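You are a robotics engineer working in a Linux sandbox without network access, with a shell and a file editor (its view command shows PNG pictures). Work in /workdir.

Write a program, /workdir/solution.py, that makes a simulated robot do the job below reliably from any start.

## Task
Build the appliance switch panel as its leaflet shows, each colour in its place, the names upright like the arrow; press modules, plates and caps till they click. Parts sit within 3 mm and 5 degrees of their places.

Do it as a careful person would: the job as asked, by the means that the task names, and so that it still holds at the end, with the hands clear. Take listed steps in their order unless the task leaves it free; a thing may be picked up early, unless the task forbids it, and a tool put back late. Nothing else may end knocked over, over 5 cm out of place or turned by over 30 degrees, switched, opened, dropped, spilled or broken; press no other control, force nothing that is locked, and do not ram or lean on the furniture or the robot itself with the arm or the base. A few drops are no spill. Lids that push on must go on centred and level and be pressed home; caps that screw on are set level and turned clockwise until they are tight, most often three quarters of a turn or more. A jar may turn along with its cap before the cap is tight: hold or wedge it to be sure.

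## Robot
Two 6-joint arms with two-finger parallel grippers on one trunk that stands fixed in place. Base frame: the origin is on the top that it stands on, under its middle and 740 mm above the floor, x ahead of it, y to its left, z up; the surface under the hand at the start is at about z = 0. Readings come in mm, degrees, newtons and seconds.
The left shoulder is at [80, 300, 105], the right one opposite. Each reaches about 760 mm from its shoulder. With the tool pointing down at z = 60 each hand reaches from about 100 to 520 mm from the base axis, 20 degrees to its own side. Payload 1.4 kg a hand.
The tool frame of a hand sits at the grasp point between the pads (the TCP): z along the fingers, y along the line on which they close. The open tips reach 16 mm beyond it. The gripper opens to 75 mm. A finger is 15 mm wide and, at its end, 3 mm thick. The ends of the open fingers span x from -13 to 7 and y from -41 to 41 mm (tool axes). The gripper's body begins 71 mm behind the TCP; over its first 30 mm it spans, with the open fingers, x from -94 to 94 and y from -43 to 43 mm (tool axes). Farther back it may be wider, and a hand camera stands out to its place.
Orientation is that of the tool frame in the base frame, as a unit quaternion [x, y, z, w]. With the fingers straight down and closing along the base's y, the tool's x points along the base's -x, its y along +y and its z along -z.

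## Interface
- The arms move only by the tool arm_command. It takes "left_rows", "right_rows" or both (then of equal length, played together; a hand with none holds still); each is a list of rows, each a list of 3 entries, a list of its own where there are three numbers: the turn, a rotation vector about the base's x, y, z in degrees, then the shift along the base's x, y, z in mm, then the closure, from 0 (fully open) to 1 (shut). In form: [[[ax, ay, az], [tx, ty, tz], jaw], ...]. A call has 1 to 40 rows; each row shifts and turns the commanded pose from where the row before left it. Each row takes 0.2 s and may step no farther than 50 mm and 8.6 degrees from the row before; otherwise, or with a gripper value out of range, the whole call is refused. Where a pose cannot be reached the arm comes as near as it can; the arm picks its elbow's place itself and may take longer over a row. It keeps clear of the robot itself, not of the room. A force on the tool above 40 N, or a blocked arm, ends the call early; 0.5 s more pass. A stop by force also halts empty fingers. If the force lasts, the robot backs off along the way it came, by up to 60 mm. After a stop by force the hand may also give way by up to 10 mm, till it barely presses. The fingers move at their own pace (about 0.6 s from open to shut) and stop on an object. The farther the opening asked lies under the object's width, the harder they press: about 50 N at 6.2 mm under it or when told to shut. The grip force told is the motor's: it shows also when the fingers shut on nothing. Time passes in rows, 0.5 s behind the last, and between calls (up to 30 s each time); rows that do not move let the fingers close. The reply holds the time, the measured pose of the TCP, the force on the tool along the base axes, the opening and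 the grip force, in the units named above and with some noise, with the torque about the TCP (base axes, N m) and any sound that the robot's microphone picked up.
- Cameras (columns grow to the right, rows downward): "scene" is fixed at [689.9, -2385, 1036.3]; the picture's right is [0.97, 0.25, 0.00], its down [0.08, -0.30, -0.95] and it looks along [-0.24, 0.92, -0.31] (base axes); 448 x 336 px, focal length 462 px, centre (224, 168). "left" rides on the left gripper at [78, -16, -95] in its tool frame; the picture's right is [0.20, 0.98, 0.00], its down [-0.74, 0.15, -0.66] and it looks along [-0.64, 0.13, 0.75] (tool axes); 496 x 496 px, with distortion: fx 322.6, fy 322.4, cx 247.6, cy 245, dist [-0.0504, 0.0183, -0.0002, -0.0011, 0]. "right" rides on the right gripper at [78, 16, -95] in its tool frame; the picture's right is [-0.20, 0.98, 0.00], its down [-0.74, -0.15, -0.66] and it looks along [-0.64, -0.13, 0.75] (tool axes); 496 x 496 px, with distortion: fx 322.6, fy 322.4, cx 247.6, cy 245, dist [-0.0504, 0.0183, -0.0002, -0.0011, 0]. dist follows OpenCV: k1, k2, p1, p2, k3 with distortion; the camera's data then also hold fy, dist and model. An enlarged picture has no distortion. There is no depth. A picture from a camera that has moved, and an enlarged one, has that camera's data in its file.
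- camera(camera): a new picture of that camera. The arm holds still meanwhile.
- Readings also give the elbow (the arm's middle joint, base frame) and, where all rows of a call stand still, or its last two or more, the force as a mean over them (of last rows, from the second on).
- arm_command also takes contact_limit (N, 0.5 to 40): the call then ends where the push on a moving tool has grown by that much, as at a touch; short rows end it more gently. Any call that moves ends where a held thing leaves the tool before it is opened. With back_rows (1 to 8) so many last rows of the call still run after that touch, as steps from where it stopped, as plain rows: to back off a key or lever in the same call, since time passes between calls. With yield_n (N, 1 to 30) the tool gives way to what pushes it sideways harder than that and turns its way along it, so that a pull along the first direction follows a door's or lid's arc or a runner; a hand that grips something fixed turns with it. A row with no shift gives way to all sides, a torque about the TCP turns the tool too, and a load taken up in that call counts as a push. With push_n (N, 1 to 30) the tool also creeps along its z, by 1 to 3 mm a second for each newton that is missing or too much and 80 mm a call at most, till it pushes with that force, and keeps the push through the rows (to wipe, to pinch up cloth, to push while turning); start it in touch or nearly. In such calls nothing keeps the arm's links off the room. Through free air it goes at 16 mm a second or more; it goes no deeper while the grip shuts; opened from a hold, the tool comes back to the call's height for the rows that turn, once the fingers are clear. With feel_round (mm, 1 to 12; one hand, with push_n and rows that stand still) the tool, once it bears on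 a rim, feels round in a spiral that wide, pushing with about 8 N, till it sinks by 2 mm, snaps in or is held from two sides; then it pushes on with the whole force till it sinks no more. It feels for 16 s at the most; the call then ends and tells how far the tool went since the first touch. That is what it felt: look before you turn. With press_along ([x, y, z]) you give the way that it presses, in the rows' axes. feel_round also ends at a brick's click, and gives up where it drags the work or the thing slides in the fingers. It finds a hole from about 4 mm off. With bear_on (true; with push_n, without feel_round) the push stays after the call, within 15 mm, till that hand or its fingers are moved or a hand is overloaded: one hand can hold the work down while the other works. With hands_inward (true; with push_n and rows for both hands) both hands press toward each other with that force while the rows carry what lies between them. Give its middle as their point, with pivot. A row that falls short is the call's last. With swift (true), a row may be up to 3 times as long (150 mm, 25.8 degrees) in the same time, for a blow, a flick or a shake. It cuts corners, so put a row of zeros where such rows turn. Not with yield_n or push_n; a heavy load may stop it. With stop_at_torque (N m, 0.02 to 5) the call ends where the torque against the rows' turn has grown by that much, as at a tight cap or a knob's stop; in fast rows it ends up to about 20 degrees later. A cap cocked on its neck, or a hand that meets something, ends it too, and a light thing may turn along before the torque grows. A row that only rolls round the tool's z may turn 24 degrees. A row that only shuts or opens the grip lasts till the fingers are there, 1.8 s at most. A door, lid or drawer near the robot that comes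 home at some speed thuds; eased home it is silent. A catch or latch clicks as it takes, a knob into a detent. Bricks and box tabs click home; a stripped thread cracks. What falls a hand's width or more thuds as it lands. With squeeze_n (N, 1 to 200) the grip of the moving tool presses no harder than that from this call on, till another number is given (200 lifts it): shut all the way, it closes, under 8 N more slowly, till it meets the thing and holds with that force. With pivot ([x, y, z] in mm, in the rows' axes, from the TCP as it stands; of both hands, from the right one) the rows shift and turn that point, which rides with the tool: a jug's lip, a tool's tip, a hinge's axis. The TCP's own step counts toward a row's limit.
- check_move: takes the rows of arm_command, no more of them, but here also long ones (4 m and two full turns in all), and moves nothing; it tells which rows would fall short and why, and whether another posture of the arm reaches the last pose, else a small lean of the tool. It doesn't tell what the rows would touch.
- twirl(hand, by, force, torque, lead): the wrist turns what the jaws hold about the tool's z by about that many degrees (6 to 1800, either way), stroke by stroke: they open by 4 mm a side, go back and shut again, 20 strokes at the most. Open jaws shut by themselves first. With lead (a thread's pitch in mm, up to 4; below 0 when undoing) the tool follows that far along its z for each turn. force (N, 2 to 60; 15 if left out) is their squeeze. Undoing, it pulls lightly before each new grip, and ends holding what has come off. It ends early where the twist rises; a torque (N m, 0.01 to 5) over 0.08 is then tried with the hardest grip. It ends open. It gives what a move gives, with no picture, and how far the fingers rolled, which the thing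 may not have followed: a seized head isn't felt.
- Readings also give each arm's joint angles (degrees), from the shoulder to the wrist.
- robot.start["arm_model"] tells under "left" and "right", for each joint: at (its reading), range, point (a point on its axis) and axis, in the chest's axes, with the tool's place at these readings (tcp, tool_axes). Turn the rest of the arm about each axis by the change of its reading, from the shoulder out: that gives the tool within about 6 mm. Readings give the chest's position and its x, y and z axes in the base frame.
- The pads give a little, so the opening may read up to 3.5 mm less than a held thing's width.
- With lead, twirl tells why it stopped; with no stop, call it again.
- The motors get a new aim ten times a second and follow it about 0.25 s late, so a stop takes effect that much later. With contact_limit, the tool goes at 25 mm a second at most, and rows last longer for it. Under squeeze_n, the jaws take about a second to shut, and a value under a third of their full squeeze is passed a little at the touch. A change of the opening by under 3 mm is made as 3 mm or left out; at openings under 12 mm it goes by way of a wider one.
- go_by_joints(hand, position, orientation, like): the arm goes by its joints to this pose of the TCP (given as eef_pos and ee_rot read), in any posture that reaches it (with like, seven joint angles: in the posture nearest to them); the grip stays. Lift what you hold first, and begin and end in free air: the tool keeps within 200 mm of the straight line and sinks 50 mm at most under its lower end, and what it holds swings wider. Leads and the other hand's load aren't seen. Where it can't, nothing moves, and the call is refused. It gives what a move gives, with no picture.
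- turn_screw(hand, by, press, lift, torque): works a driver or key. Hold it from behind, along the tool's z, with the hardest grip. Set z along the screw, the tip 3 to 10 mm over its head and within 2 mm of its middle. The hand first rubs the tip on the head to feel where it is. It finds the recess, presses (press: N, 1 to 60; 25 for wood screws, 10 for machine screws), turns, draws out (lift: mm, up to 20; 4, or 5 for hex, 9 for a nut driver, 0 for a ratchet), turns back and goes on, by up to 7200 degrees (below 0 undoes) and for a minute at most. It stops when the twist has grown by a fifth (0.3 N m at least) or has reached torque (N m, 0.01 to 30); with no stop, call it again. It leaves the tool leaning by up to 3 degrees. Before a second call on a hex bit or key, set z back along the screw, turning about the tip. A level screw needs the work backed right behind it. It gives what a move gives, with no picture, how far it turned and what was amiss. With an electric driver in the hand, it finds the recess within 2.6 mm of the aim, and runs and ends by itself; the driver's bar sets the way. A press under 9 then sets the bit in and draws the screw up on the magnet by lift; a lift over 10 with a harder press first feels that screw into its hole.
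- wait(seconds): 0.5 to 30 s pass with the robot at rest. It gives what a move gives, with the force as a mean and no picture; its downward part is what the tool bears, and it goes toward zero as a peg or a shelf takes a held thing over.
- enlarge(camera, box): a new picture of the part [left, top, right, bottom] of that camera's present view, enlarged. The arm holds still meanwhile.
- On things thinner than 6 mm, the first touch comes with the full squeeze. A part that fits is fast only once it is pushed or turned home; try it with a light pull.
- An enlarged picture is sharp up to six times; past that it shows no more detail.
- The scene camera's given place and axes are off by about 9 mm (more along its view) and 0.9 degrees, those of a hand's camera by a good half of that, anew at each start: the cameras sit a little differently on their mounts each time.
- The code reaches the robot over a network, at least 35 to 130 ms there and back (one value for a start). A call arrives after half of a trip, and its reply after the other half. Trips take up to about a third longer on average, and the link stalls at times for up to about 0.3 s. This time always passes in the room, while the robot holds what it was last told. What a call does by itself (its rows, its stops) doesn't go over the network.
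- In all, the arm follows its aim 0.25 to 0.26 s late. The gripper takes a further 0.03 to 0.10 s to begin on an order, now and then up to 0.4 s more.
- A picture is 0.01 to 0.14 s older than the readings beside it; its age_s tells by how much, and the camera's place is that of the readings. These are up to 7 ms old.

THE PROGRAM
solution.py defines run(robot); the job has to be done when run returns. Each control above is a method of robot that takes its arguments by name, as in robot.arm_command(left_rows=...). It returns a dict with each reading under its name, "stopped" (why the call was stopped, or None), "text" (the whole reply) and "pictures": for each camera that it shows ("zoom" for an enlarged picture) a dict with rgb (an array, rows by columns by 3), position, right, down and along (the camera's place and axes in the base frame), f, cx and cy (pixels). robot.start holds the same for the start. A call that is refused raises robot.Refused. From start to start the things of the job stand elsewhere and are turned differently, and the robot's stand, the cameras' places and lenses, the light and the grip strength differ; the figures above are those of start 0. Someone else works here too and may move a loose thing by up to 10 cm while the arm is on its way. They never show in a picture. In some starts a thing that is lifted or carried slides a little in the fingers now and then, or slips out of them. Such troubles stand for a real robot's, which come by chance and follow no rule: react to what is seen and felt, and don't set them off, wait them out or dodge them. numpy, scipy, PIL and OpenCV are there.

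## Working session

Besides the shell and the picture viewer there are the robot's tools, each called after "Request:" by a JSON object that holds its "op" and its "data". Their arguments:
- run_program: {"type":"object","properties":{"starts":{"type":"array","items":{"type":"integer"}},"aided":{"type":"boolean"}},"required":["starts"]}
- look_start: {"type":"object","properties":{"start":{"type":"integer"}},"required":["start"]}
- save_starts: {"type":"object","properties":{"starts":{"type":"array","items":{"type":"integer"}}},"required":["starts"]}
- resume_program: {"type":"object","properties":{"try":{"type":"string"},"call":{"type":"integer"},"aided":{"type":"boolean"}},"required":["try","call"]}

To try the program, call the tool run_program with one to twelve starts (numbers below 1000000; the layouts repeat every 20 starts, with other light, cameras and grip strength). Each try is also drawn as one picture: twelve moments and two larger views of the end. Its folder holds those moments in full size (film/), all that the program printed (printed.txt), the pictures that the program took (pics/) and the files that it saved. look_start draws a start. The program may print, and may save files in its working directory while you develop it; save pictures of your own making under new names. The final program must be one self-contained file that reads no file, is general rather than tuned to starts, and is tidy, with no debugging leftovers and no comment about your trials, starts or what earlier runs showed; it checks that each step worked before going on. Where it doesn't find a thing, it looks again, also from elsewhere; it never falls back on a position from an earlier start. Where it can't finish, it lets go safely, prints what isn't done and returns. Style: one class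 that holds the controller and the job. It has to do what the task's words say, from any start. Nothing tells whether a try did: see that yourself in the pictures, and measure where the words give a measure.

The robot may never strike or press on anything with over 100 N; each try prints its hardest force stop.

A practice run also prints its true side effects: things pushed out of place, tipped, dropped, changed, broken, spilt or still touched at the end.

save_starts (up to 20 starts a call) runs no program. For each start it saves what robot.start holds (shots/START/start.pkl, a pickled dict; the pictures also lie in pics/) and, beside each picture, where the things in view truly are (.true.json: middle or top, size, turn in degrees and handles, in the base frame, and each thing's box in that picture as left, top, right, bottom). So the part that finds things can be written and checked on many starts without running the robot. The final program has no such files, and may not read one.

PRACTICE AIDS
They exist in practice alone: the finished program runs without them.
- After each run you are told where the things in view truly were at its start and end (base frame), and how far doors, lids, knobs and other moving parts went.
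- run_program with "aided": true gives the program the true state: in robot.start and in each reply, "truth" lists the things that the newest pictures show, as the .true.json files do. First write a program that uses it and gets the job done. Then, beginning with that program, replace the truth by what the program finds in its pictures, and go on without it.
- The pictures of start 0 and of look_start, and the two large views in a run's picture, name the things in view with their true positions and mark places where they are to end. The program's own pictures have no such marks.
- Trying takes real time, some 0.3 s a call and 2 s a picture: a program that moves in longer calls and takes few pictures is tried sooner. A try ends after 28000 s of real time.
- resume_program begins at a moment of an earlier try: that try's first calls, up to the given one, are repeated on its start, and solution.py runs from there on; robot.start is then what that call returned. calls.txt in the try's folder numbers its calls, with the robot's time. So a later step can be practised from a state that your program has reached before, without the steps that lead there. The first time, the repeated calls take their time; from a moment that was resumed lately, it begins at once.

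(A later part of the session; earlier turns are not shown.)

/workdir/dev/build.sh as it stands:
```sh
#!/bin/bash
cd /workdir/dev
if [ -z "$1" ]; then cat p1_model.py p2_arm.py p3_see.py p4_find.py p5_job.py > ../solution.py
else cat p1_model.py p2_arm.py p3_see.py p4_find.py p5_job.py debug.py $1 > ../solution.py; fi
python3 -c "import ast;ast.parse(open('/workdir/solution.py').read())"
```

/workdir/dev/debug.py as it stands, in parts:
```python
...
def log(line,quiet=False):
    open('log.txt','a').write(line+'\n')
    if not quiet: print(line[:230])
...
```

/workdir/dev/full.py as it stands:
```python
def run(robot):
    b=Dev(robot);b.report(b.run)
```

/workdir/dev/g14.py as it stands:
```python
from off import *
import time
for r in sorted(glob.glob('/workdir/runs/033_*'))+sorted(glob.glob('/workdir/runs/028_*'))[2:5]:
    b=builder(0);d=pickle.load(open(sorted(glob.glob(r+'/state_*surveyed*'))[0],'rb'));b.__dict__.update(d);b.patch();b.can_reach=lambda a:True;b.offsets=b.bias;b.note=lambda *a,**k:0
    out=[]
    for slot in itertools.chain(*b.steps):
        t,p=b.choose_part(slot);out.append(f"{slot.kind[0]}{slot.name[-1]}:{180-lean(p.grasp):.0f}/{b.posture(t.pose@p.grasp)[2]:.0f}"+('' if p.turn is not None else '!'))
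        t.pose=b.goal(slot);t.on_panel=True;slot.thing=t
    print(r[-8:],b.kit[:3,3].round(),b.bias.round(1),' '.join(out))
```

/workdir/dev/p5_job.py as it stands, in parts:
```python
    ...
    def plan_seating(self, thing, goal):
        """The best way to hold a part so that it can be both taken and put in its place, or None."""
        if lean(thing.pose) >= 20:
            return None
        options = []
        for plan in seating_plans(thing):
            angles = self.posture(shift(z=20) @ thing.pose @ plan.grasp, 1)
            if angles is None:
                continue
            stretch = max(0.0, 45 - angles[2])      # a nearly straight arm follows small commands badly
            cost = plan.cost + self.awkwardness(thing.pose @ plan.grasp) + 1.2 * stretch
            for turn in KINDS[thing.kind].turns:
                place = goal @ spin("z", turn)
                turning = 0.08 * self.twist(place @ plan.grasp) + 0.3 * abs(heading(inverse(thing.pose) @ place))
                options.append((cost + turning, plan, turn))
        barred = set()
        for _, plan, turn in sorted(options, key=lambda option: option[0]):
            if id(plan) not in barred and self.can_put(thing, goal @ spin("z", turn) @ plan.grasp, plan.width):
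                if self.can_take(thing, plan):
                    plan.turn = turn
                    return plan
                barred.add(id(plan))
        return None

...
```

```bash
cd /workdir/dev; sed -i 's/max(0.0, 45 - angles\[2\])/max(0.0, 41 - angles[2])/' p5_job.py; python3 g14.py | cut -c40-; ./build.sh full.py
```

```text
 -1.  -0.9  0.9  3.4] f1:0/109 f2:0/129 s4:5/55 s3:30/54 s2:0/73 s1:15/46 h4:0/142 h3:0/125 h2:0/138 h1:0/141 p1:25/52 p2:35/46 f4:0/93 f3:0/112 f2:0/121 f1:0/103 c4:5/60 c3:0/61 c2:5/49 c1:0/47
 -0.6 -2.4 -0.3  0.9] f1:0/108 f2:0/128 s4:5/53 s3:30/52 s2:0/71 s1:20/58 h4:0/125 h3:0/141 h2:0/138 h1:0/141 p1:40/57 p2:25/49 f4:0/92 f3:0/103 f2:0/120 f1:0/112 c4:0/58 c3:15/47 c2:5/58 c1:10/55
 -1.3 -4.1  1.5  2.1] f1:0/128 f2:0/108 s4:10/59 s3:35/59 s2:0/67 s1:20/51 h4:0/141 h3:0/137 h2:0/141 h1:0/126 p1:30/56 p2:40/49 f4:0/90 f3:0/101 f2:0/119 f1:0/110 c4:5/51 c3:5/64 c2:10/48 c1:20/50
  0.2  2.5  0.9 -0.4] f1:0/111 f2:0/130 s4:0/51 s3:25/47 s2:0/78 s1:15/54 h4:0/143 h3:0/125 h2:0/142 h1:0/141 p1:20/47 p2:35/56 f4:0/97 f3:0/107 f2:0/124 f1:0/116 c4:0/56 c3:5/54 c2:0/68 c1:10/50
 -1.5 -3.9  1.4  2.2] f1:0/128 f2:0/108 s4:10/59 s3:35/59 s2:0/67 s1:20/51 h4:0/141 h3:0/137 h2:0/126 h1:0/141 p1:30/56 p2:40/49 f4:0/90 f3:0/101 f2:0/119 f1:0/111 c4:5/64 c3:5/51 c2:10/48 c1:20/51
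 -0.3  0.4 -1.1  1.7] f1:0/129 f2:0/109 s4:5/59 s3:30/57 s2:0/75 s1:15/50 h4:0/142 h3:0/124 h2:0/141 h1:0/139 p1:35/51 p2:25/56 f4:0/94 f3:0/104 f2:0/121 f1:0/113 c4:0/64 c3:0/52 c2:0/49 c1:5/49
 -0.8 -0.7 -0.   0.8] f1:0/109 f2:0/129 s4:5/56 s3:30/54 s2:0/73 s1:15/47 h4:0/142 h3:0/125 h2:0/139 h1:0/141 p1:35/47 p2:25/53 f4:0/93 f3:0/104 f2:0/121 f1:0/113 c4:0/62 c3:5/44 c2:0/48 c1:0/48
```

Request:
{"op": "run_program", "data": {"starts": [447,420,421,422,423,424,425,429,430,436,438,439]}}

```text
start 447: the program ran to its end; ended at 1321 s after 1153 calls; force stops 0; side effects: none; picture: runs/035_start447/film.png
truly, at the start (base frame, mm): grid frame middle [219.0, -14.0, 24.0], turned -45.0 degrees; grid frame middle [158.0, -75.0, 24.0], turned -45.0 degrees; front plate middle [622.0, -417.0, 26.0], turned -45.0 degrees; front plate middle [561.0, -478.0, 26.0], turned -45.0 degrees; red switch module middle [495.0, -537.0, 31.0], turned -45.0 degrees; fuse holder middle [184.0, -226.0, 31.0], turned -45.0 degrees; yellow switch module middle [410.0, -453.0, 31.0], turned -45.0 degrees; fuse holder middle [141.0, -184.0, 31.0], turned -45.0 degrees; green switch module middle [537.0, -580.0, 31.0], turned -45.0 degrees; fuse holder middle [99.0, -141.0, 31.0], turned -45.0 degrees; blue switch module middle [453.0, -495.0, 31.0], turned -45.0 degrees; fuse holder middle [57.0, -99.0, 31.0], turned -45.0 degrees; fuse cap middle [548.0, -319.0, 20.0], turned -45.0 degrees; tiled switch panel middle [357.0, -279.0, 42.0], turned -45.0 degrees; switch kit board middle [357.0, -279.0, 13.0], turned -45.0 degrees; switch panel leaflet middle [560.0, -94.0, 133.0], turned -45.0 degrees
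truly, at the end (base frame, mm): grid frame middle [329.0, -308.0, 70.0], turned -45.0 degrees; grid frame middle [386.0, -251.0, 70.0], turned -45.0 degrees; front plate middle [329.0, -307.0, 79.0], turned -45.0 degrees; front plate middle [386.0, -251.0, 79.0], turned -45.0 degrees; red switch module middle [356.0, -222.0, 70.0], turned -46.0 degrees; fuse holder middle [319.0, -298.0, 70.0], turned -46.0 degrees; fuse cap middle [339.0, -317.0, 97.0], turned -45.0 degrees; yellow switch module middle [376.0, -241.0, 70.0], turned -45.0 degrees; fuse holder middle [339.0, -318.0, 70.0], turned -45.0 degrees; fuse cap middle [359.0, -337.0, 97.0], turned -46.0 degrees; green switch module middle [395.0, -261.0, 71.0], turned -46.0 degrees; fuse holder middle [299.0, -278.0, 70.0], turned -44.0 degrees; fuse cap middle [319.0, -298.0, 97.0], turned -45.0 degrees; blue switch module middle [415.0, -281.0, 71.0], turned -45.0 degrees; fuse holder middle [359.0, -337.0, 70.0], turned -45.0 degrees; fuse cap middle [299.0, -278.0, 97.0], turned -42.0 degrees
1057 look by cap 0.25
1057    align False
1057 AGAIN cap 1 [array([163., 107.,  12.])]
1069 found cap None [162.  54.  12.  -0.  -0.   0.] 0.86 False
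The panel is built.
END placed 20 calls 1153 pics 518 clock 1316.3 real 2619 cpu 239

start 420: the program ran to its end; ended at 1309 s after 1100 calls; force stops 0; side effects: none; picture: runs/035_start420/film.png
truly, at the start (base frame, mm): grid frame middle [219.0, -14.0, 24.0], turned -45.0 degrees; grid frame middle [158.0, -75.0, 24.0], turned -45.0 degrees; front plate middle [622.0, -417.0, 26.0], turned -45.0 degrees; front plate middle [561.0, -478.0, 26.0], turned -45.0 degrees; red switch module middle [495.0, -537.0, 31.0], turned -45.0 degrees; fuse holder middle [184.0, -226.0, 31.0], turned -45.0 degrees; yellow switch module middle [410.0, -453.0, 31.0], turned -45.0 degrees; green switch module middle [537.0, -580.0, 31.0], turned -45.0 degrees; blue switch module middle [453.0, -495.0, 31.0], turned -45.0 degrees; tiled switch panel middle [357.0, -279.0, 42.0], turned -45.0 degrees; switch panel leaflet middle [536.0, -90.0, 133.0], turned -48.0 degrees; switch kit board middle [357.0, -279.0, 13.0], turned -45.0 degrees
truly, at the end (base frame, mm): grid frame middle [329.0, -308.0, 70.0], turned -45.0 degrees; grid frame middle [385.0, -251.0, 70.0], turned -45.0 degrees; front plate middle [386.0, -251.0, 79.0], turned -46.0 degrees; front plate middle [329.0, -307.0, 79.0], turned -45.0 degrees; red switch module middle [356.0, -222.0, 71.0], turned -45.0 degrees; fuse holder middle [319.0, -298.0, 70.0], turned -45.0 degrees; fuse cap middle [359.0, -337.0, 97.0], turned -44.0 degrees; yellow switch module middle [376.0, -241.0, 70.0], turned -45.0 degrees; fuse holder middle [358.0, -338.0, 70.0], turned -45.0 degrees; fuse cap middle [339.0, -317.0, 97.0], turned -45.0 degrees; green switch module middle [395.0, -261.0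, 71.0], turned -46.0 degrees; fuse holder middle [299.0, -278.0, 70.0], turned -45.0 degrees; fuse cap middle [319.0, -298.0, 97.0], turned -45.0 degrees; blue switch module middle [415.0, -281.0, 71.0], turned -45.0 degrees; fuse holder middle [339.0, -318.0, 70.0], turned -45.0 degrees; fuse cap middle [299.0, -278.0, 97.0], turned -45.0 degrees
The panel is built.
END placed 20 calls 1100 pics 488 clock 1303.8 real 2569 cpu 215

start 421: the program ran to its end; ended at 1251 s after 1114 calls; force stops 0; side effects: none; picture: runs/035_start421/film.png
truly, at the start (base frame, mm): grid frame middle [219.0, -14.0, 24.0], turned -45.0 degrees; grid frame middle [158.0, -75.0, 24.0], turned -45.0 degrees; front plate middle [622.0, -417.0, 26.0], turned -45.0 degrees; front plate middle [561.0, -478.0, 26.0], turned -45.0 degrees; red switch module middle [495.0, -537.0, 31.0], turned -45.0 degrees; yellow switch module middle [410.0, -453.0, 31.0], turned -45.0 degrees; green switch module middle [537.0, -580.0, 31.0], turned -45.0 degrees; blue switch module middle [453.0, -495.0, 31.0], turned -45.0 degrees; tiled switch panel middle [357.0, -279.0, 42.0], turned -45.0 degrees; switch kit board middle [357.0, -279.0, 13.0], turned -45.0 degrees; switch panel leaflet middle [542.0, -88.0, 133.0], turned -46.0 degrees
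truly, at the end (base frame, mm): grid frame middle [385.0, -251.0, 70.0], turned -45.0 degrees; grid frame middle [329.0, -308.0, 70.0], turned -45.0 degrees; front plate middle [329.0, -307.0, 79.0], turned -46.0 degrees; front plate middle [386.0, -251.0, 79.0], turned -45.0 degrees; red switch module middle [356.0, -222.0, 71.0], turned -46.0 degrees; fuse holder middle [319.0, -298.0, 70.0], turned -46.0 degrees; fuse cap middle [339.0, -317.0, 97.0], turned -44.0 degrees; yellow switch module middle [376.0, -241.0, 70.0], turned -45.0 degrees; fuse holder middle [359.0, -337.0, 70.0], turned -44.0 degrees; fuse cap middle [359.0, -337.0, 97.0], turned -45.0 degrees; green switch module middle [395.0, -261.0, 70.0], turned -45.0 degrees; fuse holder middle [299.0, -278.0, 70.0], turned -45.0 degrees; fuse cap middle [319.0, -298.0, 97.0], turned -45.0 degrees; blue switch module middle [415.0, -281.0, 70.0], turned -45.0 degrees; fuse holder middle [339.0, -318.0, 70.0], turned -45.0 degrees; fuse cap middle [299.0, -278.0, 97.0], turned -44.0 degrees
361 freely holder 0.68 0.73 [ 0.11  0.98 -0.51  1.03  0.03 -0.14]
381 freely holder 0.7 0.74 [-0.19 -0.39  0.24 -0.38  0.3   0.14]
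690 freely fuse 0.69 0.77 [-0.66 -1.49  2.53 -0.71 -1.2   0.02]
The panel is built.
END placed 20 calls 1114 pics 498 clock 1246.4 real 2593 cpu 217

start 422: the program ran to its end; ended at 1196 s after 1068 calls; force stops 0; side effects: none; picture: runs/035_start422/film.png
truly, at the start (base frame, mm): grid frame middle [219.0, -14.0, 24.0], turned -45.0 degrees; grid frame middle [158.0, -75.0, 24.0], turned -45.0 degrees; front plate middle [622.0, -417.0, 26.0], turned -45.0 degrees; front plate middle [561.0, -478.0, 26.0], turned -45.0 degrees; red switch module middle [495.0, -537.0, 31.0], turned -45.0 degrees; yellow switch module middle [410.0, -453.0, 31.0], turned -45.0 degrees; green switch module middle [537.0, -580.0, 31.0], turned -45.0 degrees; blue switch module middle [453.0, -495.0, 31.0], turned -45.0 degrees; fuse holder middle [57.0, -99.0, 31.0], turned -45.0 degrees; switch panel leaflet middle [523.0, -68.0, 133.0], turned -46.0 degrees; tiled switch panel middle [357.0, -279.0, 42.0], turned -45.0 degrees; switch kit board middle [357.0, -279.0, 13.0], turned -45.0 degrees
truly, at the end (base frame, mm): grid frame middle [329.0, -308.0, 70.0], turned -45.0 degrees; grid frame middle [386.0, -251.0, 70.0], turned -45.0 degrees; front plate middle [386.0, -251.0, 79.0], turned -46.0 degrees; front plate middle [329.0, -307.0, 79.0], turned -45.0 degrees; red switch module middle [356.0, -222.0, 70.0], turned -45.0 degrees; fuse holder middle [319.0, -298.0, 70.0], turned -45.0 degrees; fuse cap middle [359.0, -337.0, 97.0], turned -45.0 degrees; yellow switch module middle [376.0, -241.0, 71.0], turned -45.0 degrees; fuse holder middle [339.0, -318.0, 70.0], turned -44.0 degrees; fuse cap middle [339.0, -317.0, 97.0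], turned -44.0 degrees; green switch module middle [395.0, -261.0, 71.0], turned -45.0 degrees; fuse holder middle [299.0, -278.0, 70.0], turned -45.0 degrees; fuse cap middle [319.0, -298.0, 97.0], turned -45.0 degrees; blue switch module middle [415.0, -281.0, 71.0], turned -45.0 degrees; fuse holder middle [358.0, -338.0, 70.0], turned -45.0 degrees; fuse cap middle [299.0, -278.0, 97.0], turned -46.0 degrees
The panel is built.
END placed 20 calls 1068 pics 476 clock 1192.2 real 2398 cpu 217

start 423: the program ran to its end; ended at 1305 s after 1127 calls; force stops 0; side effects: none; picture: runs/035_start423/film.png
truly, at the start (base frame, mm): grid frame middle [219.0, -14.0, 24.0], turned -45.0 degrees; grid frame middle [158.0, -75.0, 24.0], turned -45.0 degrees; front plate middle [622.0, -417.0, 26.0], turned -45.0 degrees; front plate middle [561.0, -478.0, 26.0], turned -45.0 degrees; red switch module middle [495.0, -537.0, 31.0], turned -45.0 degrees; fuse holder middle [184.0, -226.0, 31.0], turned -45.0 degrees; fuse cap middle [457.0, -410.0, 20.0], turned -45.0 degrees; yellow switch module middle [410.0, -453.0, 31.0], turned -45.0 degrees; fuse holder middle [141.0, -184.0, 31.0], turned -45.0 degrees; fuse cap middle [487.0, -380.0, 20.0], turned -45.0 degrees; green switch module middle [537.0, -580.0, 31.0], turned -45.0 degrees; fuse holder middle [99.0, -141.0, 31.0], turned -45.0 degrees; fuse cap middle [518.0, -349.0, 20.0], turned -45.0 degrees; blue switch module middle [453.0, -495.0, 31.0], turned -45.0 degrees; fuse holder middle [57.0, -99.0, 31.0], turned -45.0 degrees; fuse cap middle [548.0, -319.0, 20.0], turned -45.0 degrees
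truly, at the end (base frame, mm): grid frame middle [386.0, -251.0, 70.0], turned -45.0 degrees; grid frame middle [329.0, -308.0, 70.0], turned -45.0 degrees; front plate middle [386.0, -251.0, 79.0], turned -45.0 degrees; front plate middle [329.0, -308.0, 79.0], turned -45.0 degrees; red switch module middle [356.0, -222.0, 70.0], turned -46.0 degrees; fuse holder middle [299.0, -278.0, 70.0], turned -45.0 degrees; fuse cap middle [359.0, -337.0, 97.0], turned -45.0 degrees; yellow switch module middle [376.0, -241.0, 70.0], turned -44.0 degrees; fuse holder middle [339.0, -318.0, 70.0], turned -45.0 degrees; fuse cap middle [339.0, -317.0, 97.0], turned -43.0 degrees; green switch module middle [395.0, -261.0, 70.0], turned -46.0 degrees; fuse holder middle [319.0, -298.0, 70.0], turned -45.0 degrees; fuse cap middle [319.0, -298.0, 97.0], turned -44.0 degrees; blue switch module middle [415.0, -281.0, 70.0], turned -45.0 degrees; fuse holder middle [359.0, -337.0, 70.0], turned -46.0 degrees; fuse cap middle [299.0, -278.0, 97.0], turned -41.0 degrees
1045 look by cap 0.22
1045    align False
1045 AGAIN cap 1 [array([163., 107.,  12.])]
1056 found cap None [172.  51.  12.   0.  -0.  -0.] 0.9 False
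The panel is built.
END placed 20 calls 1127 pics 502 clock 1300.3 real 2610 cpu 221

start 424: the program ran to its end; ended at 1184 s after 1095 calls; force stops 0; side effects: none; picture: runs/035_start424/film.png
truly, at the start (base frame, mm): grid frame middle [219.0, -14.0, 24.0], turned -45.0 degrees; grid frame middle [158.0, -75.0, 24.0], turned -45.0 degrees; front plate middle [622.0, -417.0, 26.0], turned -45.0 degrees; front plate middle [561.0, -478.0, 26.0], turned -45.0 degrees; red switch module middle [495.0, -537.0, 31.0], turned -45.0 degrees; fuse cap middle [457.0, -410.0, 20.0], turned -45.0 degrees; yellow switch module middle [410.0, -453.0, 31.0], turned -45.0 degrees; fuse cap middle [487.0, -380.0, 20.0], turned -45.0 degrees; green switch module middle [537.0, -580.0, 31.0], turned -45.0 degrees; blue switch module middle [453.0, -495.0, 31.0], turned -45.0 degrees; switch panel leaflet middle [460.0, -35.0, 133.0], turned -43.0 degrees; tiled switch panel middle [357.0, -279.0, 42.0], turned -45.0 degrees; switch kit board middle [357.0, -279.0, 13.0], turned -45.0 degrees
truly, at the end (base frame, mm): grid frame middle [385.0, -251.0, 70.0], turned -45.0 degrees; grid frame middle [329.0, -308.0, 70.0], turned -45.0 degrees; front plate middle [386.0, -251.0, 79.0], turned -46.0 degrees; front plate middle [329.0, -307.0, 79.0], turned -45.0 degrees; red switch module middle [356.0, -222.0, 71.0], turned -45.0 degrees; fuse holder middle [319.0, -298.0, 70.0], turned -45.0 degrees; fuse cap middle [319.0, -298.0, 97.0], turned -45.0 degrees; yellow switch module middle [376.0, -241.0, 70.0], turned -45.0 degrees; fuse holder middle [358.0, -338.0, 70.0], turned -45.0 degrees; fuse cap middle [359.0, -337.0, 97.0],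 turned -45.0 degrees; green switch module middle [395.0, -261.0, 70.0], turned -45.0 degrees; fuse holder middle [299.0, -278.0, 70.0], turned -45.0 degrees; fuse cap middle [339.0, -317.0, 97.0], turned -46.0 degrees; blue switch module middle [415.0, -281.0, 70.0], turned -45.0 degrees; fuse holder middle [339.0, -318.0, 70.0], turned -45.0 degrees; fuse cap middle [299.0, -278.0, 97.0], turned -46.0 degrees
The panel is built.
END placed 20 calls 1095 pics 489 clock 1180.5 real 2557 cpu 213

start 425: the program ran to its end; ended at 1247 s after 1090 calls; force stops 0; side effects: none; picture: runs/035_start425/film.png
truly, at the start (base frame, mm): grid frame middle [219.0, -14.0, 24.0], turned -45.0 degrees; grid frame middle [158.0, -75.0, 24.0], turned -45.0 degrees; front plate middle [622.0, -417.0, 26.0], turned -45.0 degrees; front plate middle [561.0, -478.0, 26.0], turned -45.0 degrees; red switch module middle [495.0, -537.0, 31.0], turned -45.0 degrees; fuse holder middle [184.0, -226.0, 31.0], turned -45.0 degrees; yellow switch module middle [410.0, -453.0, 31.0], turned -45.0 degrees; fuse holder middle [141.0, -184.0, 31.0], turned -45.0 degrees; green switch module middle [537.0, -580.0, 31.0], turned -45.0 degrees; fuse holder middle [99.0, -141.0, 31.0], turned -45.0 degrees; blue switch module middle [453.0, -495.0, 31.0], turned -45.0 degrees; fuse holder middle [57.0, -99.0, 31.0], turned -45.0 degrees; tiled switch panel middle [357.0, -279.0, 42.0], turned -45.0 degrees; switch panel leaflet middle [527.0, -85.0, 133.0], turned -45.0 degrees; switch kit board middle [357.0, -279.0, 13.0], turned -45.0 degrees
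truly, at the end (base frame, mm): grid frame middle [329.0, -308.0, 70.0], turned -45.0 degrees; grid frame middle [385.0, -251.0, 70.0], turned -45.0 degrees; front plate middle [386.0, -251.0, 79.0], turned -45.0 degrees; front plate middle [329.0, -308.0, 79.0], turned -45.0 degrees; red switch module middle [356.0, -222.0, 70.0], turned -45.0 degrees; fuse holder middle [319.0, -298.0, 70.0], turned -45.0 degrees; fuse cap middle [359.0, -337.0, 97.0], turned -44.0 degrees; yellow switch module middle [376.0, -241.0, 70.0], turned -45.0 degrees; fuse holder middle [359.0, -337.0, 70.0], turned -44.0 degrees; fuse cap middle [339.0, -317.0, 97.0], turned -45.0 degrees; green switch module middle [395.0, -261.0, 70.0], turned -46.0 degrees; fuse holder middle [300.0, -278.0, 70.0], turned -45.0 degrees; fuse cap middle [319.0, -298.0, 97.0], turned -45.0 degrees; blue switch module middle [415.0, -281.0, 70.0], turned -45.0 degrees; fuse holder middle [339.0, -318.0, 70.0], turned -45.0 degrees; fuse cap middle [299.0, -278.0, 97.0], turned -46.0 degrees
The panel is built.
END placed 20 calls 1090 pics 485 clock 1243.0 real 2540 cpu 212

start 429: the program ran to its end; ended at 1238 s after 1094 calls; force stops 0; side effects: none; picture: runs/035_start429/film.png
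truly, at the start (base frame, mm): grid frame middle [219.0, -14.0, 24.0], turned -45.0 degrees; grid frame middle [158.0, -75.0, 24.0], turned -45.0 degrees; front plate middle [622.0, -417.0, 26.0], turned -45.0 degrees; front plate middle [561.0, -478.0, 26.0], turned -45.0 degrees; red switch module middle [495.0, -537.0, 31.0], turned -45.0 degrees; fuse holder middle [184.0, -226.0, 31.0], turned -45.0 degrees; fuse cap middle [457.0, -410.0, 20.0], turned -45.0 degrees; yellow switch module middle [410.0, -453.0, 31.0], turned -45.0 degrees; fuse holder middle [141.0, -184.0, 31.0], turned -45.0 degrees; green switch module middle [537.0, -580.0, 31.0], turned -45.0 degrees; blue switch module middle [453.0, -495.0, 31.0], turned -45.0 degrees; switch panel leaflet middle [481.0, -27.0, 133.0], turned -48.0 degrees; tiled switch panel middle [357.0, -279.0, 42.0], turned -45.0 degrees; switch kit board middle [357.0, -279.0, 13.0], turned -45.0 degrees
truly, at the end (base frame, mm): grid frame middle [385.0, -251.0, 70.0], turned -45.0 degrees; grid frame middle [329.0, -308.0, 70.0], turned -45.0 degrees; front plate middle [386.0, -251.0, 79.0], turned -46.0 degrees; front plate middle [329.0, -307.0, 79.0], turned -46.0 degrees; red switch module middle [356.0, -221.0, 70.0], turned -45.0 degrees; fuse holder middle [339.0, -318.0, 70.0], turned -45.0 degrees; fuse cap middle [339.0, -317.0, 97.0], turned -46.0 degrees; yellow switch module middle [375.0, -241.0, 70.0], turned -44.0 degrees; fuse holder middle [358.0, -338.0, 70.0], turned -45.0 degrees; fuse cap middle [359.0, -337.0, 97.0], turned -45.0 degrees; green switch module middle [395.0, -261.0, 70.0], turned -46.0 degrees; fuse holder middle [299.0, -278.0, 70.0], turned -45.0 degrees; fuse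 cap middle [319.0, -298.0, 97.0], turned -44.0 degrees; blue switch module middle [415.0, -281.0, 70.0], turned -45.0 degrees; fuse holder middle [319.0, -298.0, 70.0], turned -44.0 degrees; fuse cap middle [299.0, -278.0, 97.0], turned -46.0 degrees
The panel is built.
END placed 20 calls 1094 pics 490 clock 1233.8 real 2569 cpu 213

start 430: the program ran to its end; ended at 1268 s after 1153 calls; force stops 0; side effects: none; picture: runs/035_start430/film.png
truly, at the start (base frame, mm): grid frame middle [219.0, -14.0, 24.0], turned -45.0 degrees; grid frame middle [158.0, -75.0, 24.0], turned -45.0 degrees; front plate middle [622.0, -417.0, 26.0], turned -45.0 degrees; front plate middle [561.0, -478.0, 26.0], turned -45.0 degrees; red switch module middle [495.0, -537.0, 31.0], turned -45.0 degrees; fuse holder middle [184.0, -226.0, 31.0], turned -45.0 degrees; fuse cap middle [457.0, -410.0, 20.0], turned -45.0 degrees; yellow switch module middle [410.0, -453.0, 31.0], turned -45.0 degrees; fuse holder middle [141.0, -184.0, 31.0], turned -45.0 degrees; fuse cap middle [487.0, -380.0, 20.0], turned -45.0 degrees; green switch module middle [537.0, -580.0, 31.0], turned -45.0 degrees; fuse holder middle [99.0, -141.0, 31.0], turned -45.0 degrees; fuse cap middle [518.0, -349.0, 20.0], turned -45.0 degrees; blue switch module middle [453.0, -495.0, 31.0], turned -45.0 degrees; fuse holder middle [57.0, -99.0, 31.0], turned -45.0 degrees; fuse cap middle [548.0, -319.0, 20.0], turned -45.0 degrees
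truly, at the end (base frame, mm): grid frame middle [385.0, -251.0, 70.0], turned -45.0 degrees; grid frame middle [329.0, -308.0, 70.0], turned -45.0 degrees; front plate middle [329.0, -308.0, 79.0], turned -45.0 degrees; front plate middle [386.0, -251.0, 79.0], turned -45.0 degrees; red switch module middle [356.0, -222.0, 70.0], turned -46.0 degrees; fuse holder middle [319.0, -298.0, 70.0], turned -45.0 degrees; fuse cap middle [339.0, -318.0, 97.0], turned -44.0 degrees; yellow switch module middle [376.0, -241.0, 70.0], turned -45.0 degrees; fuse holder middle [358.0, -338.0, 70.0], turned -45.0 degrees; fuse cap middle [359.0, -337.0, 97.0], turned -39.0 degrees; green switch module middle [395.0, -261.0, 70.0], turned -45.0 degrees; fuse holder middle [299.0, -278.0, 70.0], turned -45.0 degrees; fuse cap middle [319.0, -298.0, 97.0], turned -44.0 degrees; blue switch module middle [415.0, -281.0, 70.0], turned -46.0 degrees; fuse holder middle [339.0, -318.0, 70.0], turned -45.0 degrees; fuse cap middle [299.0, -278.0, 97.0], turned -45.0 degrees
266 look by switch 0.3
266 AGAIN yellow switch 2 [array([160., -85.,  12.])]
276 found switch yellow [172. -58.  12.   0.   0.  -1.] 0.82 False
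The panel is built.
END placed 20 calls 1153 pics 514 clock 1264.1 real 2597 cpu 226

start 436: the program ran to its end; ended at 1231 s after 1112 calls; force stops 0; side effects: none; picture: runs/035_start436/film.png
truly, at the start (base frame, mm): grid frame middle [219.0, -14.0, 24.0], turned -45.0 degrees; front plate middle [622.0, -417.0, 26.0], turned -45.0 degrees; front plate middle [561.0, -478.0, 26.0], turned -45.0 degrees; red switch module middle [495.0, -537.0, 31.0], turned -45.0 degrees; yellow switch module middle [410.0, -453.0, 31.0], turned -45.0 degrees; green switch module middle [537.0, -580.0, 31.0], turned -45.0 degrees; fuse holder middle [99.0, -141.0, 31.0], turned -45.0 degrees; blue switch module middle [453.0, -495.0, 31.0], turned -45.0 degrees; switch panel leaflet middle [494.0, -60.0, 133.0], turned -45.0 degrees; tiled switch panel middle [357.0, -279.0, 42.0], turned -45.0 degrees; switch kit board middle [357.0, -279.0, 13.0], turned -45.0 degrees
truly, at the end (base frame, mm): grid frame middle [385.0, -251.0, 70.0], turned -45.0 degrees; grid frame middle [329.0, -308.0, 70.0], turned -45.0 degrees; front plate middle [386.0, -251.0, 79.0], turned -45.0 degrees; front plate middle [329.0, -308.0, 79.0], turned -45.0 degrees; red switch module middle [356.0, -222.0, 70.0], turned -46.0 degrees; fuse holder middle [299.0, -278.0, 70.0], turned -45.0 degrees; fuse cap middle [359.0, -337.0, 97.0], turned -45.0 degrees; yellow switch module middle [375.0, -241.0, 70.0], turned -45.0 degrees; fuse holder middle [358.0, -338.0, 70.0], turned -45.0 degrees; fuse cap middle [319.0, -298.0, 97.0], turned -43.0 degrees; green switch module middle [395.0, -261.0, 70.0], turned -44.0 degrees; fuse holder middle [319.0,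 -298.0, 70.0], turned -45.0 degrees; fuse cap middle [339.0, -317.0, 97.0], turned -46.0 degrees; blue switch module middle [415.0, -281.0, 71.0], turned -46.0 degrees; fuse holder middle [339.0, -318.0, 70.0], turned -45.0 degrees; fuse cap middle [299.0, -278.0, 97.0], turned -45.0 degrees
477 freely holder 0.69 0.81 [-1.35  0.55  1.    0.58  1.38  0.83]
1081 freely cap 0.69 0.73 [ 0.09  1.08 -0.71  0.69  0.26 -0.02]
The panel is built.
END placed 20 calls 1112 pics 503 clock 1225.9 real 2617 cpu 217

start 438: the program ran to its end; ended at 1265 s after 1134 calls; force stops 0; side effects: none; picture: runs/035_start438/film.png
truly, at the start (base frame, mm): grid frame middle [219.0, -14.0, 24.0], turned -45.0 degrees; grid frame middle [158.0, -75.0, 24.0], turned -45.0 degrees; front plate middle [622.0, -417.0, 26.0], turned -45.0 degrees; front plate middle [561.0, -478.0, 26.0], turned -45.0 degrees; red switch module middle [495.0, -537.0, 31.0], turned -45.0 degrees; fuse holder middle [184.0, -226.0, 31.0], turned -45.0 degrees; yellow switch module middle [410.0, -453.0, 31.0], turned -45.0 degrees; fuse holder middle [141.0, -184.0, 31.0], turned -45.0 degrees; green switch module middle [537.0, -580.0, 31.0], turned -45.0 degrees; blue switch module middle [453.0, -495.0, 31.0], turned -45.0 degrees; fuse holder middle [57.0, -99.0, 31.0], turned -45.0 degrees; switch panel leaflet middle [507.0, -53.0, 133.0], turned -44.0 degrees; tiled switch panel middle [357.0, -279.0, 42.0], turned -45.0 degrees; switch kit board middle [357.0, -279.0, 13.0], turned -45.0 degrees
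truly, at the end (base frame, mm): grid frame middle [385.0, -251.0, 70.0], turned -45.0 degrees; grid frame middle [329.0, -308.0, 70.0], turned -45.0 degrees; front plate middle [329.0, -307.0, 79.0], turned -45.0 degrees; front plate middle [386.0, -251.0, 79.0], turned -45.0 degrees; red switch module middle [356.0, -222.0, 70.0], turned -45.0 degrees; fuse holder middle [319.0, -298.0, 70.0], turned -45.0 degrees; fuse cap middle [359.0, -337.0, 97.0], turned -46.0 degrees; yellow switch module middle [375.0, -241.0, 71.0], turned -45.0 degrees; fuse holder middle [359.0, -337.0, 70.0], turned -45.0 degrees; fuse cap middle [339.0, -317.0, 97.0], turned -46.0 degrees; green switch module middle [395.0, -261.0, 70.0], turned -46.0 degrees; fuse holder middle [299.0, -278.0, 70.0], turned -45.0 degrees; fuse cap middle [319.0, -298.0, 97.0], turned -45.0 degrees; blue switch module middle [415.0, -281.0, 71.0], turned -46.0 degrees; fuse holder middle [339.0, -318.0, 70.0], turned -45.0 degrees; fuse cap middle [299.0, -278.0, 97.0], turned -44.0 degrees
The panel is built.
END placed 20 calls 1134 pics 505 clock 1260.4 real 2575 cpu 215

start 439: the program ran to its end; ended at 1263 s after 1114 calls; force stops 0; side effects: none; picture: runs/035_start439/film.png
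truly, at the start (base frame, mm): grid frame middle [219.0, -14.0, 24.0], turned -45.0 degrees; front plate middle [622.0, -417.0, 26.0], turned -45.0 degrees; front plate middle [561.0, -478.0, 26.0], turned -45.0 degrees; red switch module middle [495.0, -537.0, 31.0], turned -45.0 degrees; yellow switch module middle [410.0, -453.0, 31.0], turned -45.0 degrees; fuse cap middle [487.0, -380.0, 20.0], turned -45.0 degrees; green switch module middle [537.0, -580.0, 31.0], turned -45.0 degrees; blue switch module middle [453.0, -495.0, 31.0], turned -45.0 degrees; tiled switch panel middle [357.0, -279.0, 42.0], turned -45.0 degrees; switch kit board middle [357.0, -279.0, 13.0], turned -45.0 degrees
truly, at the end (base frame, mm): grid frame middle [385.0, -251.0, 70.0], turned -45.0 degrees; grid frame middle [329.0, -308.0, 70.0], turned -45.0 degrees; front plate middle [329.0, -307.0, 79.0], turned -45.0 degrees; front plate middle [386.0, -251.0, 79.0], turned -45.0 degrees; red switch module middle [356.0, -221.0, 71.0], turned -45.0 degrees; fuse holder middle [299.0, -278.0, 70.0], turned -46.0 degrees; fuse cap middle [359.0, -337.0, 97.0], turned -44.0 degrees; yellow switch module middle [375.0, -241.0, 70.0], turned -45.0 degrees; fuse holder middle [358.0, -338.0, 70.0], turned -45.0 degrees; fuse cap middle [339.0, -317.0, 97.0], turned -45.0 degrees; green switch module middle [395.0, -261.0, 71.0], turned -45.0 degrees; fuse holder middle [319.0, -298.0, 70.0], turned -45.0 degrees; fuse cap middle [299.0, -278.0, 97.0], turned -45.0 degrees; blue switch module middle [415.0, -281.0, 70.0], turned -45.0 degrees; fuse holder middle [339.0, -318.0, 70.0], turned -45.0 degrees; fuse cap middle [319.0, -298.0, 97.0], turned -46.0 degrees
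1024 freely cap 0.69 0.77 [ 0.05  0.45 -0.23  0.8  -0.19 -0.03]
1024 held [-0.09  0.82 -0.17  3.65  0.16 -0.09] 0.77 0.7 13.4
The panel is built.
END placed 20 calls 1114 pics 500 clock 1258.8 real 2566 cpu 219
```

```bash
cd /workdir/dev; mkdir -p ../old/v035; cp p?_*.py ../old/v035/; python3 strip.py /tmp/clean.py; ls ../runs | tail -3; grep -n "part cap 4" -A60 ../runs/035_start430/log.txt | grep -v nudge | grep -v freely | cut -c1-170 | head -32
```

```text
unused def __init__
1904 lines
035_start438
035_start439
035_start447
600:900 part cap 4 [163.  21.  12.   0.  -0.  -0.] [-163.   21.  -35.   -0.   -0.  -30.] 15.0 16 0
601-905 refit cap [-0.51 -0.3  -0.    0.   -0.    0.01] 0.86
602-908 refit cap [ 0.56  0.16 -0.   -0.    0.   -0.  ] 0.88
604-910    align True 1 [ 2.08 -0.68  1.3   0.51 -1.82 -0.37] 0.81
605-913 refit cap [-0.01  0.03 -0.   -0.    0.   -0.  ] 0.87
607-915    align True 1 [ 0.58 -0.45  0.6   0.02 -0.23  0.12] 0.8
609-918 closed 13.6 40.1 [-0.55  0.8  -0.01 -0.16  0.35 -0.  ] 0.76
611-924 held [-0.15  0.01 -0.03 -0.02  0.56 -0.01] 0.76 0.76 13.6
612-925 holder [-0.24 -0.5   0.   -0.   -0.   -0.44] 0.76
614-928 held [-0.05  0.08 -0.01  0.28  0.2  -0.  ] 0.76 0.76 13.6
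615-929 holder [-0.4  -0.57  0.   -0.   -0.   -0.11] 0.82
617-932    align True 1 [ 0.17 -1.14  0.92  0.04 -0.43  0.11] 0.72
619-935    align True 1 [ 0.18 -0.21  0.78  0.12 -0.49 -1.02] 0.7
621-936 held [-0.01  0.01 -0.01  0.03  0.05 -0.  ] 0.77 0.76 13.6
623-939 held [ 0.03  0.15 -0.01  0.49 -0.04 -0.  ] 0.8 0.77 13.6
624-939 sunk cap off [ 0.4   0.86  3.52 -0.11  1.13  1.04] fit [0.88 1.05 2.9  0.17 1.11 1.04] 0.79 F None 13.6
625-940 push 8 False [0.12, -0.03, 6.2] [ 43.03 -39.94 112.72]
626-941 push 14 False [-0.84, 0.64, 11.71] [ 43.34 -40.34 112.24]
627-942 push 20 False [1.42, -0.03, 19.58] [ 43.81 -40.27 111.72]
628-!! 943 arm_command 1066.7 None ['heard: snap']
629-943 push 26 True [-0.43, 0.03, 24.0] [ 43.4  -40.27 110.45]
630-944 push 32 True [-0.12, 0.23, 27.14] [ 42.94 -40.97 102.75]
631-952 sits cap 4 [ 0.73  0.66  0.    0.   -0.   -0.01] 0.85
632-953 part cap 3 [163. -22.  12.  -0.  -0.  -0.] [-163.  -22.  -35.    0.   -0.  -30.] 15.0 16 0
633-958 refit cap [ 0.32 -0.05 -0.    0.    0.    0.01] 0.88
634-961 refit cap [ 0.07  0.1  -0.   -0.   -0.   -0.01] 0.86
635-961    align True 0 [ 1.12  1.75 -0.94  0.49  0.06  0.46] 0.85
636-964 refit cap [ 0.07  0.13 -0.    0.   -0.   -0.01] 0.88
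639-968    align True 2 [-0.94  0.12 -0.01  0.06  0.41  0.02] 0.83
641-971 closed 13.6 41.6 [ 0.2  -0.16  0.   -0.07  0.11 -0.  ] 0.86
643-977 held [ 0.   -0.14  0.01 -0.47  0.    0.01] 0.78 0.86 13.6
644-978 holder [-0.3  -0.79  0.    0.   -0.    0.33] 0.79
```

```bash
cd /workdir/dev; python3 - <<'E'
import glob,re,numpy as np
for r in sorted(glob.glob('/workdir/runs/02[6-8]_*')+glob.glob('/workdir/runs/03[345]_*')):
    try: L=open(r+'/log.txt').read().split('\n')
    except: continue
    cur=None;k=0;out=[];first=False
    for l in L:
        m=re.match(r'(\d+) part (.*?) \[',l)
        if m: cur=m[2]
        if re.match(r'\d+ closed',l): k+=1;first=True
        m=re.match(r'(\d+) held \[(.*?)\]',l)
        if m:
            g=np.array(m[2].split(),float)
            if first and (np.abs(g[:3]).max()>1.3 or np.abs(g[3:]).max()>3): out.append(f'{k}:{cur} {g.round(1).tolist()}')
            first=False
        if 'SLIPPED' in l: out.append(f'{k}:OUT {cur}')
    if out: print(r[-12:],' | '.join(out)[:330])
E
```

```text
026_start200 12:OUT plate 2
026_start203 10:plate 1 [-4.0, -0.1, -0.4, -0.5, 1.8, 0.2]
027_start300 3:OUT blue switch 4 | 7:OUT holder 4 | 9:OUT black fuse 4 | 11:OUT cap 4
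027_start301 3:OUT blue switch 4 | 4:blue switch 4 [0.5, 1.4, 0.3, -0.5, 0.9, -0.9] | 8:OUT black fuse 4 | 10:OUT cap 4 | 11:cap 4 [-0.4, 0.5, -0.5, -4.4, -2.6, -0.8]
027_start303 2:OUT frame 2 | 5:OUT holder 4 | 7:OUT black fuse 4
028_start200 11:OUT plate 1
028_start305 12:OUT plate 2
028_start308 1:frame 1 [0.2, 0.0, -2.3, 0.2, -0.5, -0.3]
033_start406 1:OUT frame 1
034_start406 2:OUT frame 2
034_start407 2:OUT frame 2
034_start427 2:frame 2 [0.2, 0.0, -1.3, 0.1, -0.2, -0.1]
```

```bash
cd /workdir/dev; python3 strip.py ../solution.py; cd ..; python3 -m pyflakes solution.py 2>/dev/null; python3 -c "import solution; print('imports ok')"; grep -nE "self\.note|overlay|self\.dump|self\.trace|open\(|pickle|traceback|print\(" solution.py; grep -c "^class " solution.py; diff old/v032/solution.py solution.py | grep '^[<>]' | cut -c1-150; mkdir -p old/v036; cp solution.py dev/p?_*.py old/v036/
```

```text
unused def __init__
1904 lines
imports ok
1890:            print(f"Not seen in place: {', '.join(unseen)}." if unseen else "The panel is built.")
1892:                print(f"Not heard to click: {self.doubtful_latches} of the latches.")
1896:            print(f"Stopped: {trouble}. Not done: {undone}.")
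1900:            print(f"The hand is not clear: {trouble}.")
1
<                             rests=[(0, 0), (90, 0)], squeeze=25, rim=16.5, catch=None, fit=(0.22, 0.22, 1.5, 2, 2, 20)),
>                             rests=[(0, 0), (90, 0)], squeeze=25, rim=16.5, catch=None,
>                             fit=(0.22, 0.22, 1.5, 2, 2, 2.5)),
<                            fit=(0.3, 0.3, 1.5, 2, 2, 20)),
>                            fit=(0.3, 0.3, 1.5, 2, 2, 2.5)),
>         self.adrift = False                     # whether a stop has made that uncertain
>         self.failed_takes = []                  # the tool's poses in which a part could not be taken
<                 self.aim = self.forward(self.joints)
>                 self.aim, self.adrift = self.forward(self.joints), True
>         self.adrift = False
<             self.lag[way, k] = np.clip(self.lag[way, k] + np.clip(change, -0.25, 0.25), 0.1, 2 * FRICTION[k])
>             self.lag[way, k] = np.clip(self.lag[way, k] + np.clip(change, -0.25, 0.25), 0.1, FRICTION[k] + 1.2)
>     def fit_freely(self, thing, view):
>         """Like fit_thing, from several distances and on no level: the edges of a part are easily mistaken."""
>         start, fits = thing.pose, []
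>         ray = start[:3, 3] - view.camera[:3, 3]
>         for depth in (0, -3, 3, -6, 6):
>             thing.pose = shift(*(depth * ray / np.linalg.norm(ray))) @ start
>             fits.append(self.fit_thing(thing, (3, 3, 3, 3, 3, 3), 6, view))
>         thing.pose = start
>         return max(fits, key=lambda found: found[1])
> 
>     def fit_closely(self, thing, spread, reach, view):
>         """Like fit_thing, but a fit that leaves many edges unexplained gives way to a clearly better free one."""
>         place, share = self.fit_thing(thing, spread, reach, view)
>         free = self.fit_freely(thing, view) if share < 0.7 else (place, share)
>         return free if free[1] > share + 0.04 else (place, share)
> 
<         place, share = self.fit_thing(thing, (1, 1, 0.3, 2, 2, 2), 2, view)
>         place, share = self.fit_closely(thing, (1, 1, 0.3, 2, 2, 2), 2, view)
<             place, share = self.fit_thing(thing, (2, 2, 2, 3, 3, 3), 1, self.close_up(thing))
>             place, share = self.fit_closely(thing, (2, 2, 2, 3, 3, 3), 1, self.close_up(thing))
<             yaws = self.bearing(centre) - 90 + np.arange(0, span, step)
<             groups.append([shift(z=level) @ spin("z", yaw) @ rest for yaw in yaws])
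>             groups.append([shift(z=level) @ spin("z", yaw) @ rest for yaw in range(0, span, step)])
>     def awkwardness(self, tool):
>         """A cost for taking a part in a pose of the tool: the wrist's roll, and takes that failed near it."""
>         failures = sum(np.abs(gap(tool, failed)).max() < 12 for failed in self.failed_takes)
>         return 0.08 * self.twist(tool) + 25 * failures
> 
<         for plan, turn in itertools.product(seating_plans(thing), KINDS[thing.kind].turns):
<             place = goal @ spin("z", turn)
<             cost = (plan.cost + 0.08 * (self.twist(thing.pose @ plan.grasp) + self.twist(place @ plan.grasp))
<                     + 0.3 * abs(heading(inverse(thing.pose) @ place)))
<             options.append((cost, plan, turn))
>         for plan in seating_plans(thing):
>             angles = self.posture(shift(z=20) @ thing.pose @ plan.grasp, 1)
>             if angles is None:
>                 continue
>             stretch = max(0.0, 41 - angles[2])      # a nearly straight arm follows small commands badly
>             cost = plan.cost + self.awkwardness(thing.pose @ plan.grasp) + 1.2 * stretch
>             for turn in KINDS[thing.kind].turns:
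>                 place = goal @ spin("z", turn)
>                 turning = 0.08 * self.twist(place @ plan.grasp) + 0.3 * abs(heading(inverse(thing.pose) @ place))
>                 options.append((cost + turning, plan, turn))
<         plans.sort(key=lambda plan: plan.cost + 0.03 * self.twist(thing.pose @ plan.grasp))
>         plans.sort(key=lambda plan: plan.cost + 0.4 * self.awkwardness(thing.pose @ plan.grasp))
>             if self.adrift or attempt == 12:
>                 self.anchor()
<             if not ((self.look([thing], settled) or self.look_by(thing)) and (settled or self.refit(thing, 6))):
>             seen = self.look(settled=True) if settled else self.look([thing]) and self.refit(thing, 6)
>             if not (seen or self.look_by(thing)):
<         place, self.grip_share = self.fit_thing(thing, spread, 4, self.close_up(thing))
>         place, self.grip_share = self.fit_closely(thing, spread, 4, self.close_up(thing))
<         return thing.pose[2, 3] < above(-2.5)[2, 3]
>         if slot.kind == "cap":
>             self.refit_held()       # it swings between the fingers if it meets the fuse
>         return thing.pose[2, 3] < above(-2.5)[2, 3] and lean(thing.pose) < 10
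<             return (abs(self.opening - plan.width) < 3.5 and self.can_put(thing, tool, plan.width)
>             held_well = abs(self.opening - plan.width) < 3.5 and lean(self.grip @ plan.grasp) < 30
>             return (held_well and self.can_put(thing, tool, plan.width)
<             if self.take(thing, plan) and plan.turn is not None and self.put(slot, plan):
>             tool = thing.pose @ plan.grasp
>             if not self.take(thing, plan):
>                 self.failed_takes.append(tool)
>             elif plan.turn is not None and self.put(slot, plan):
```

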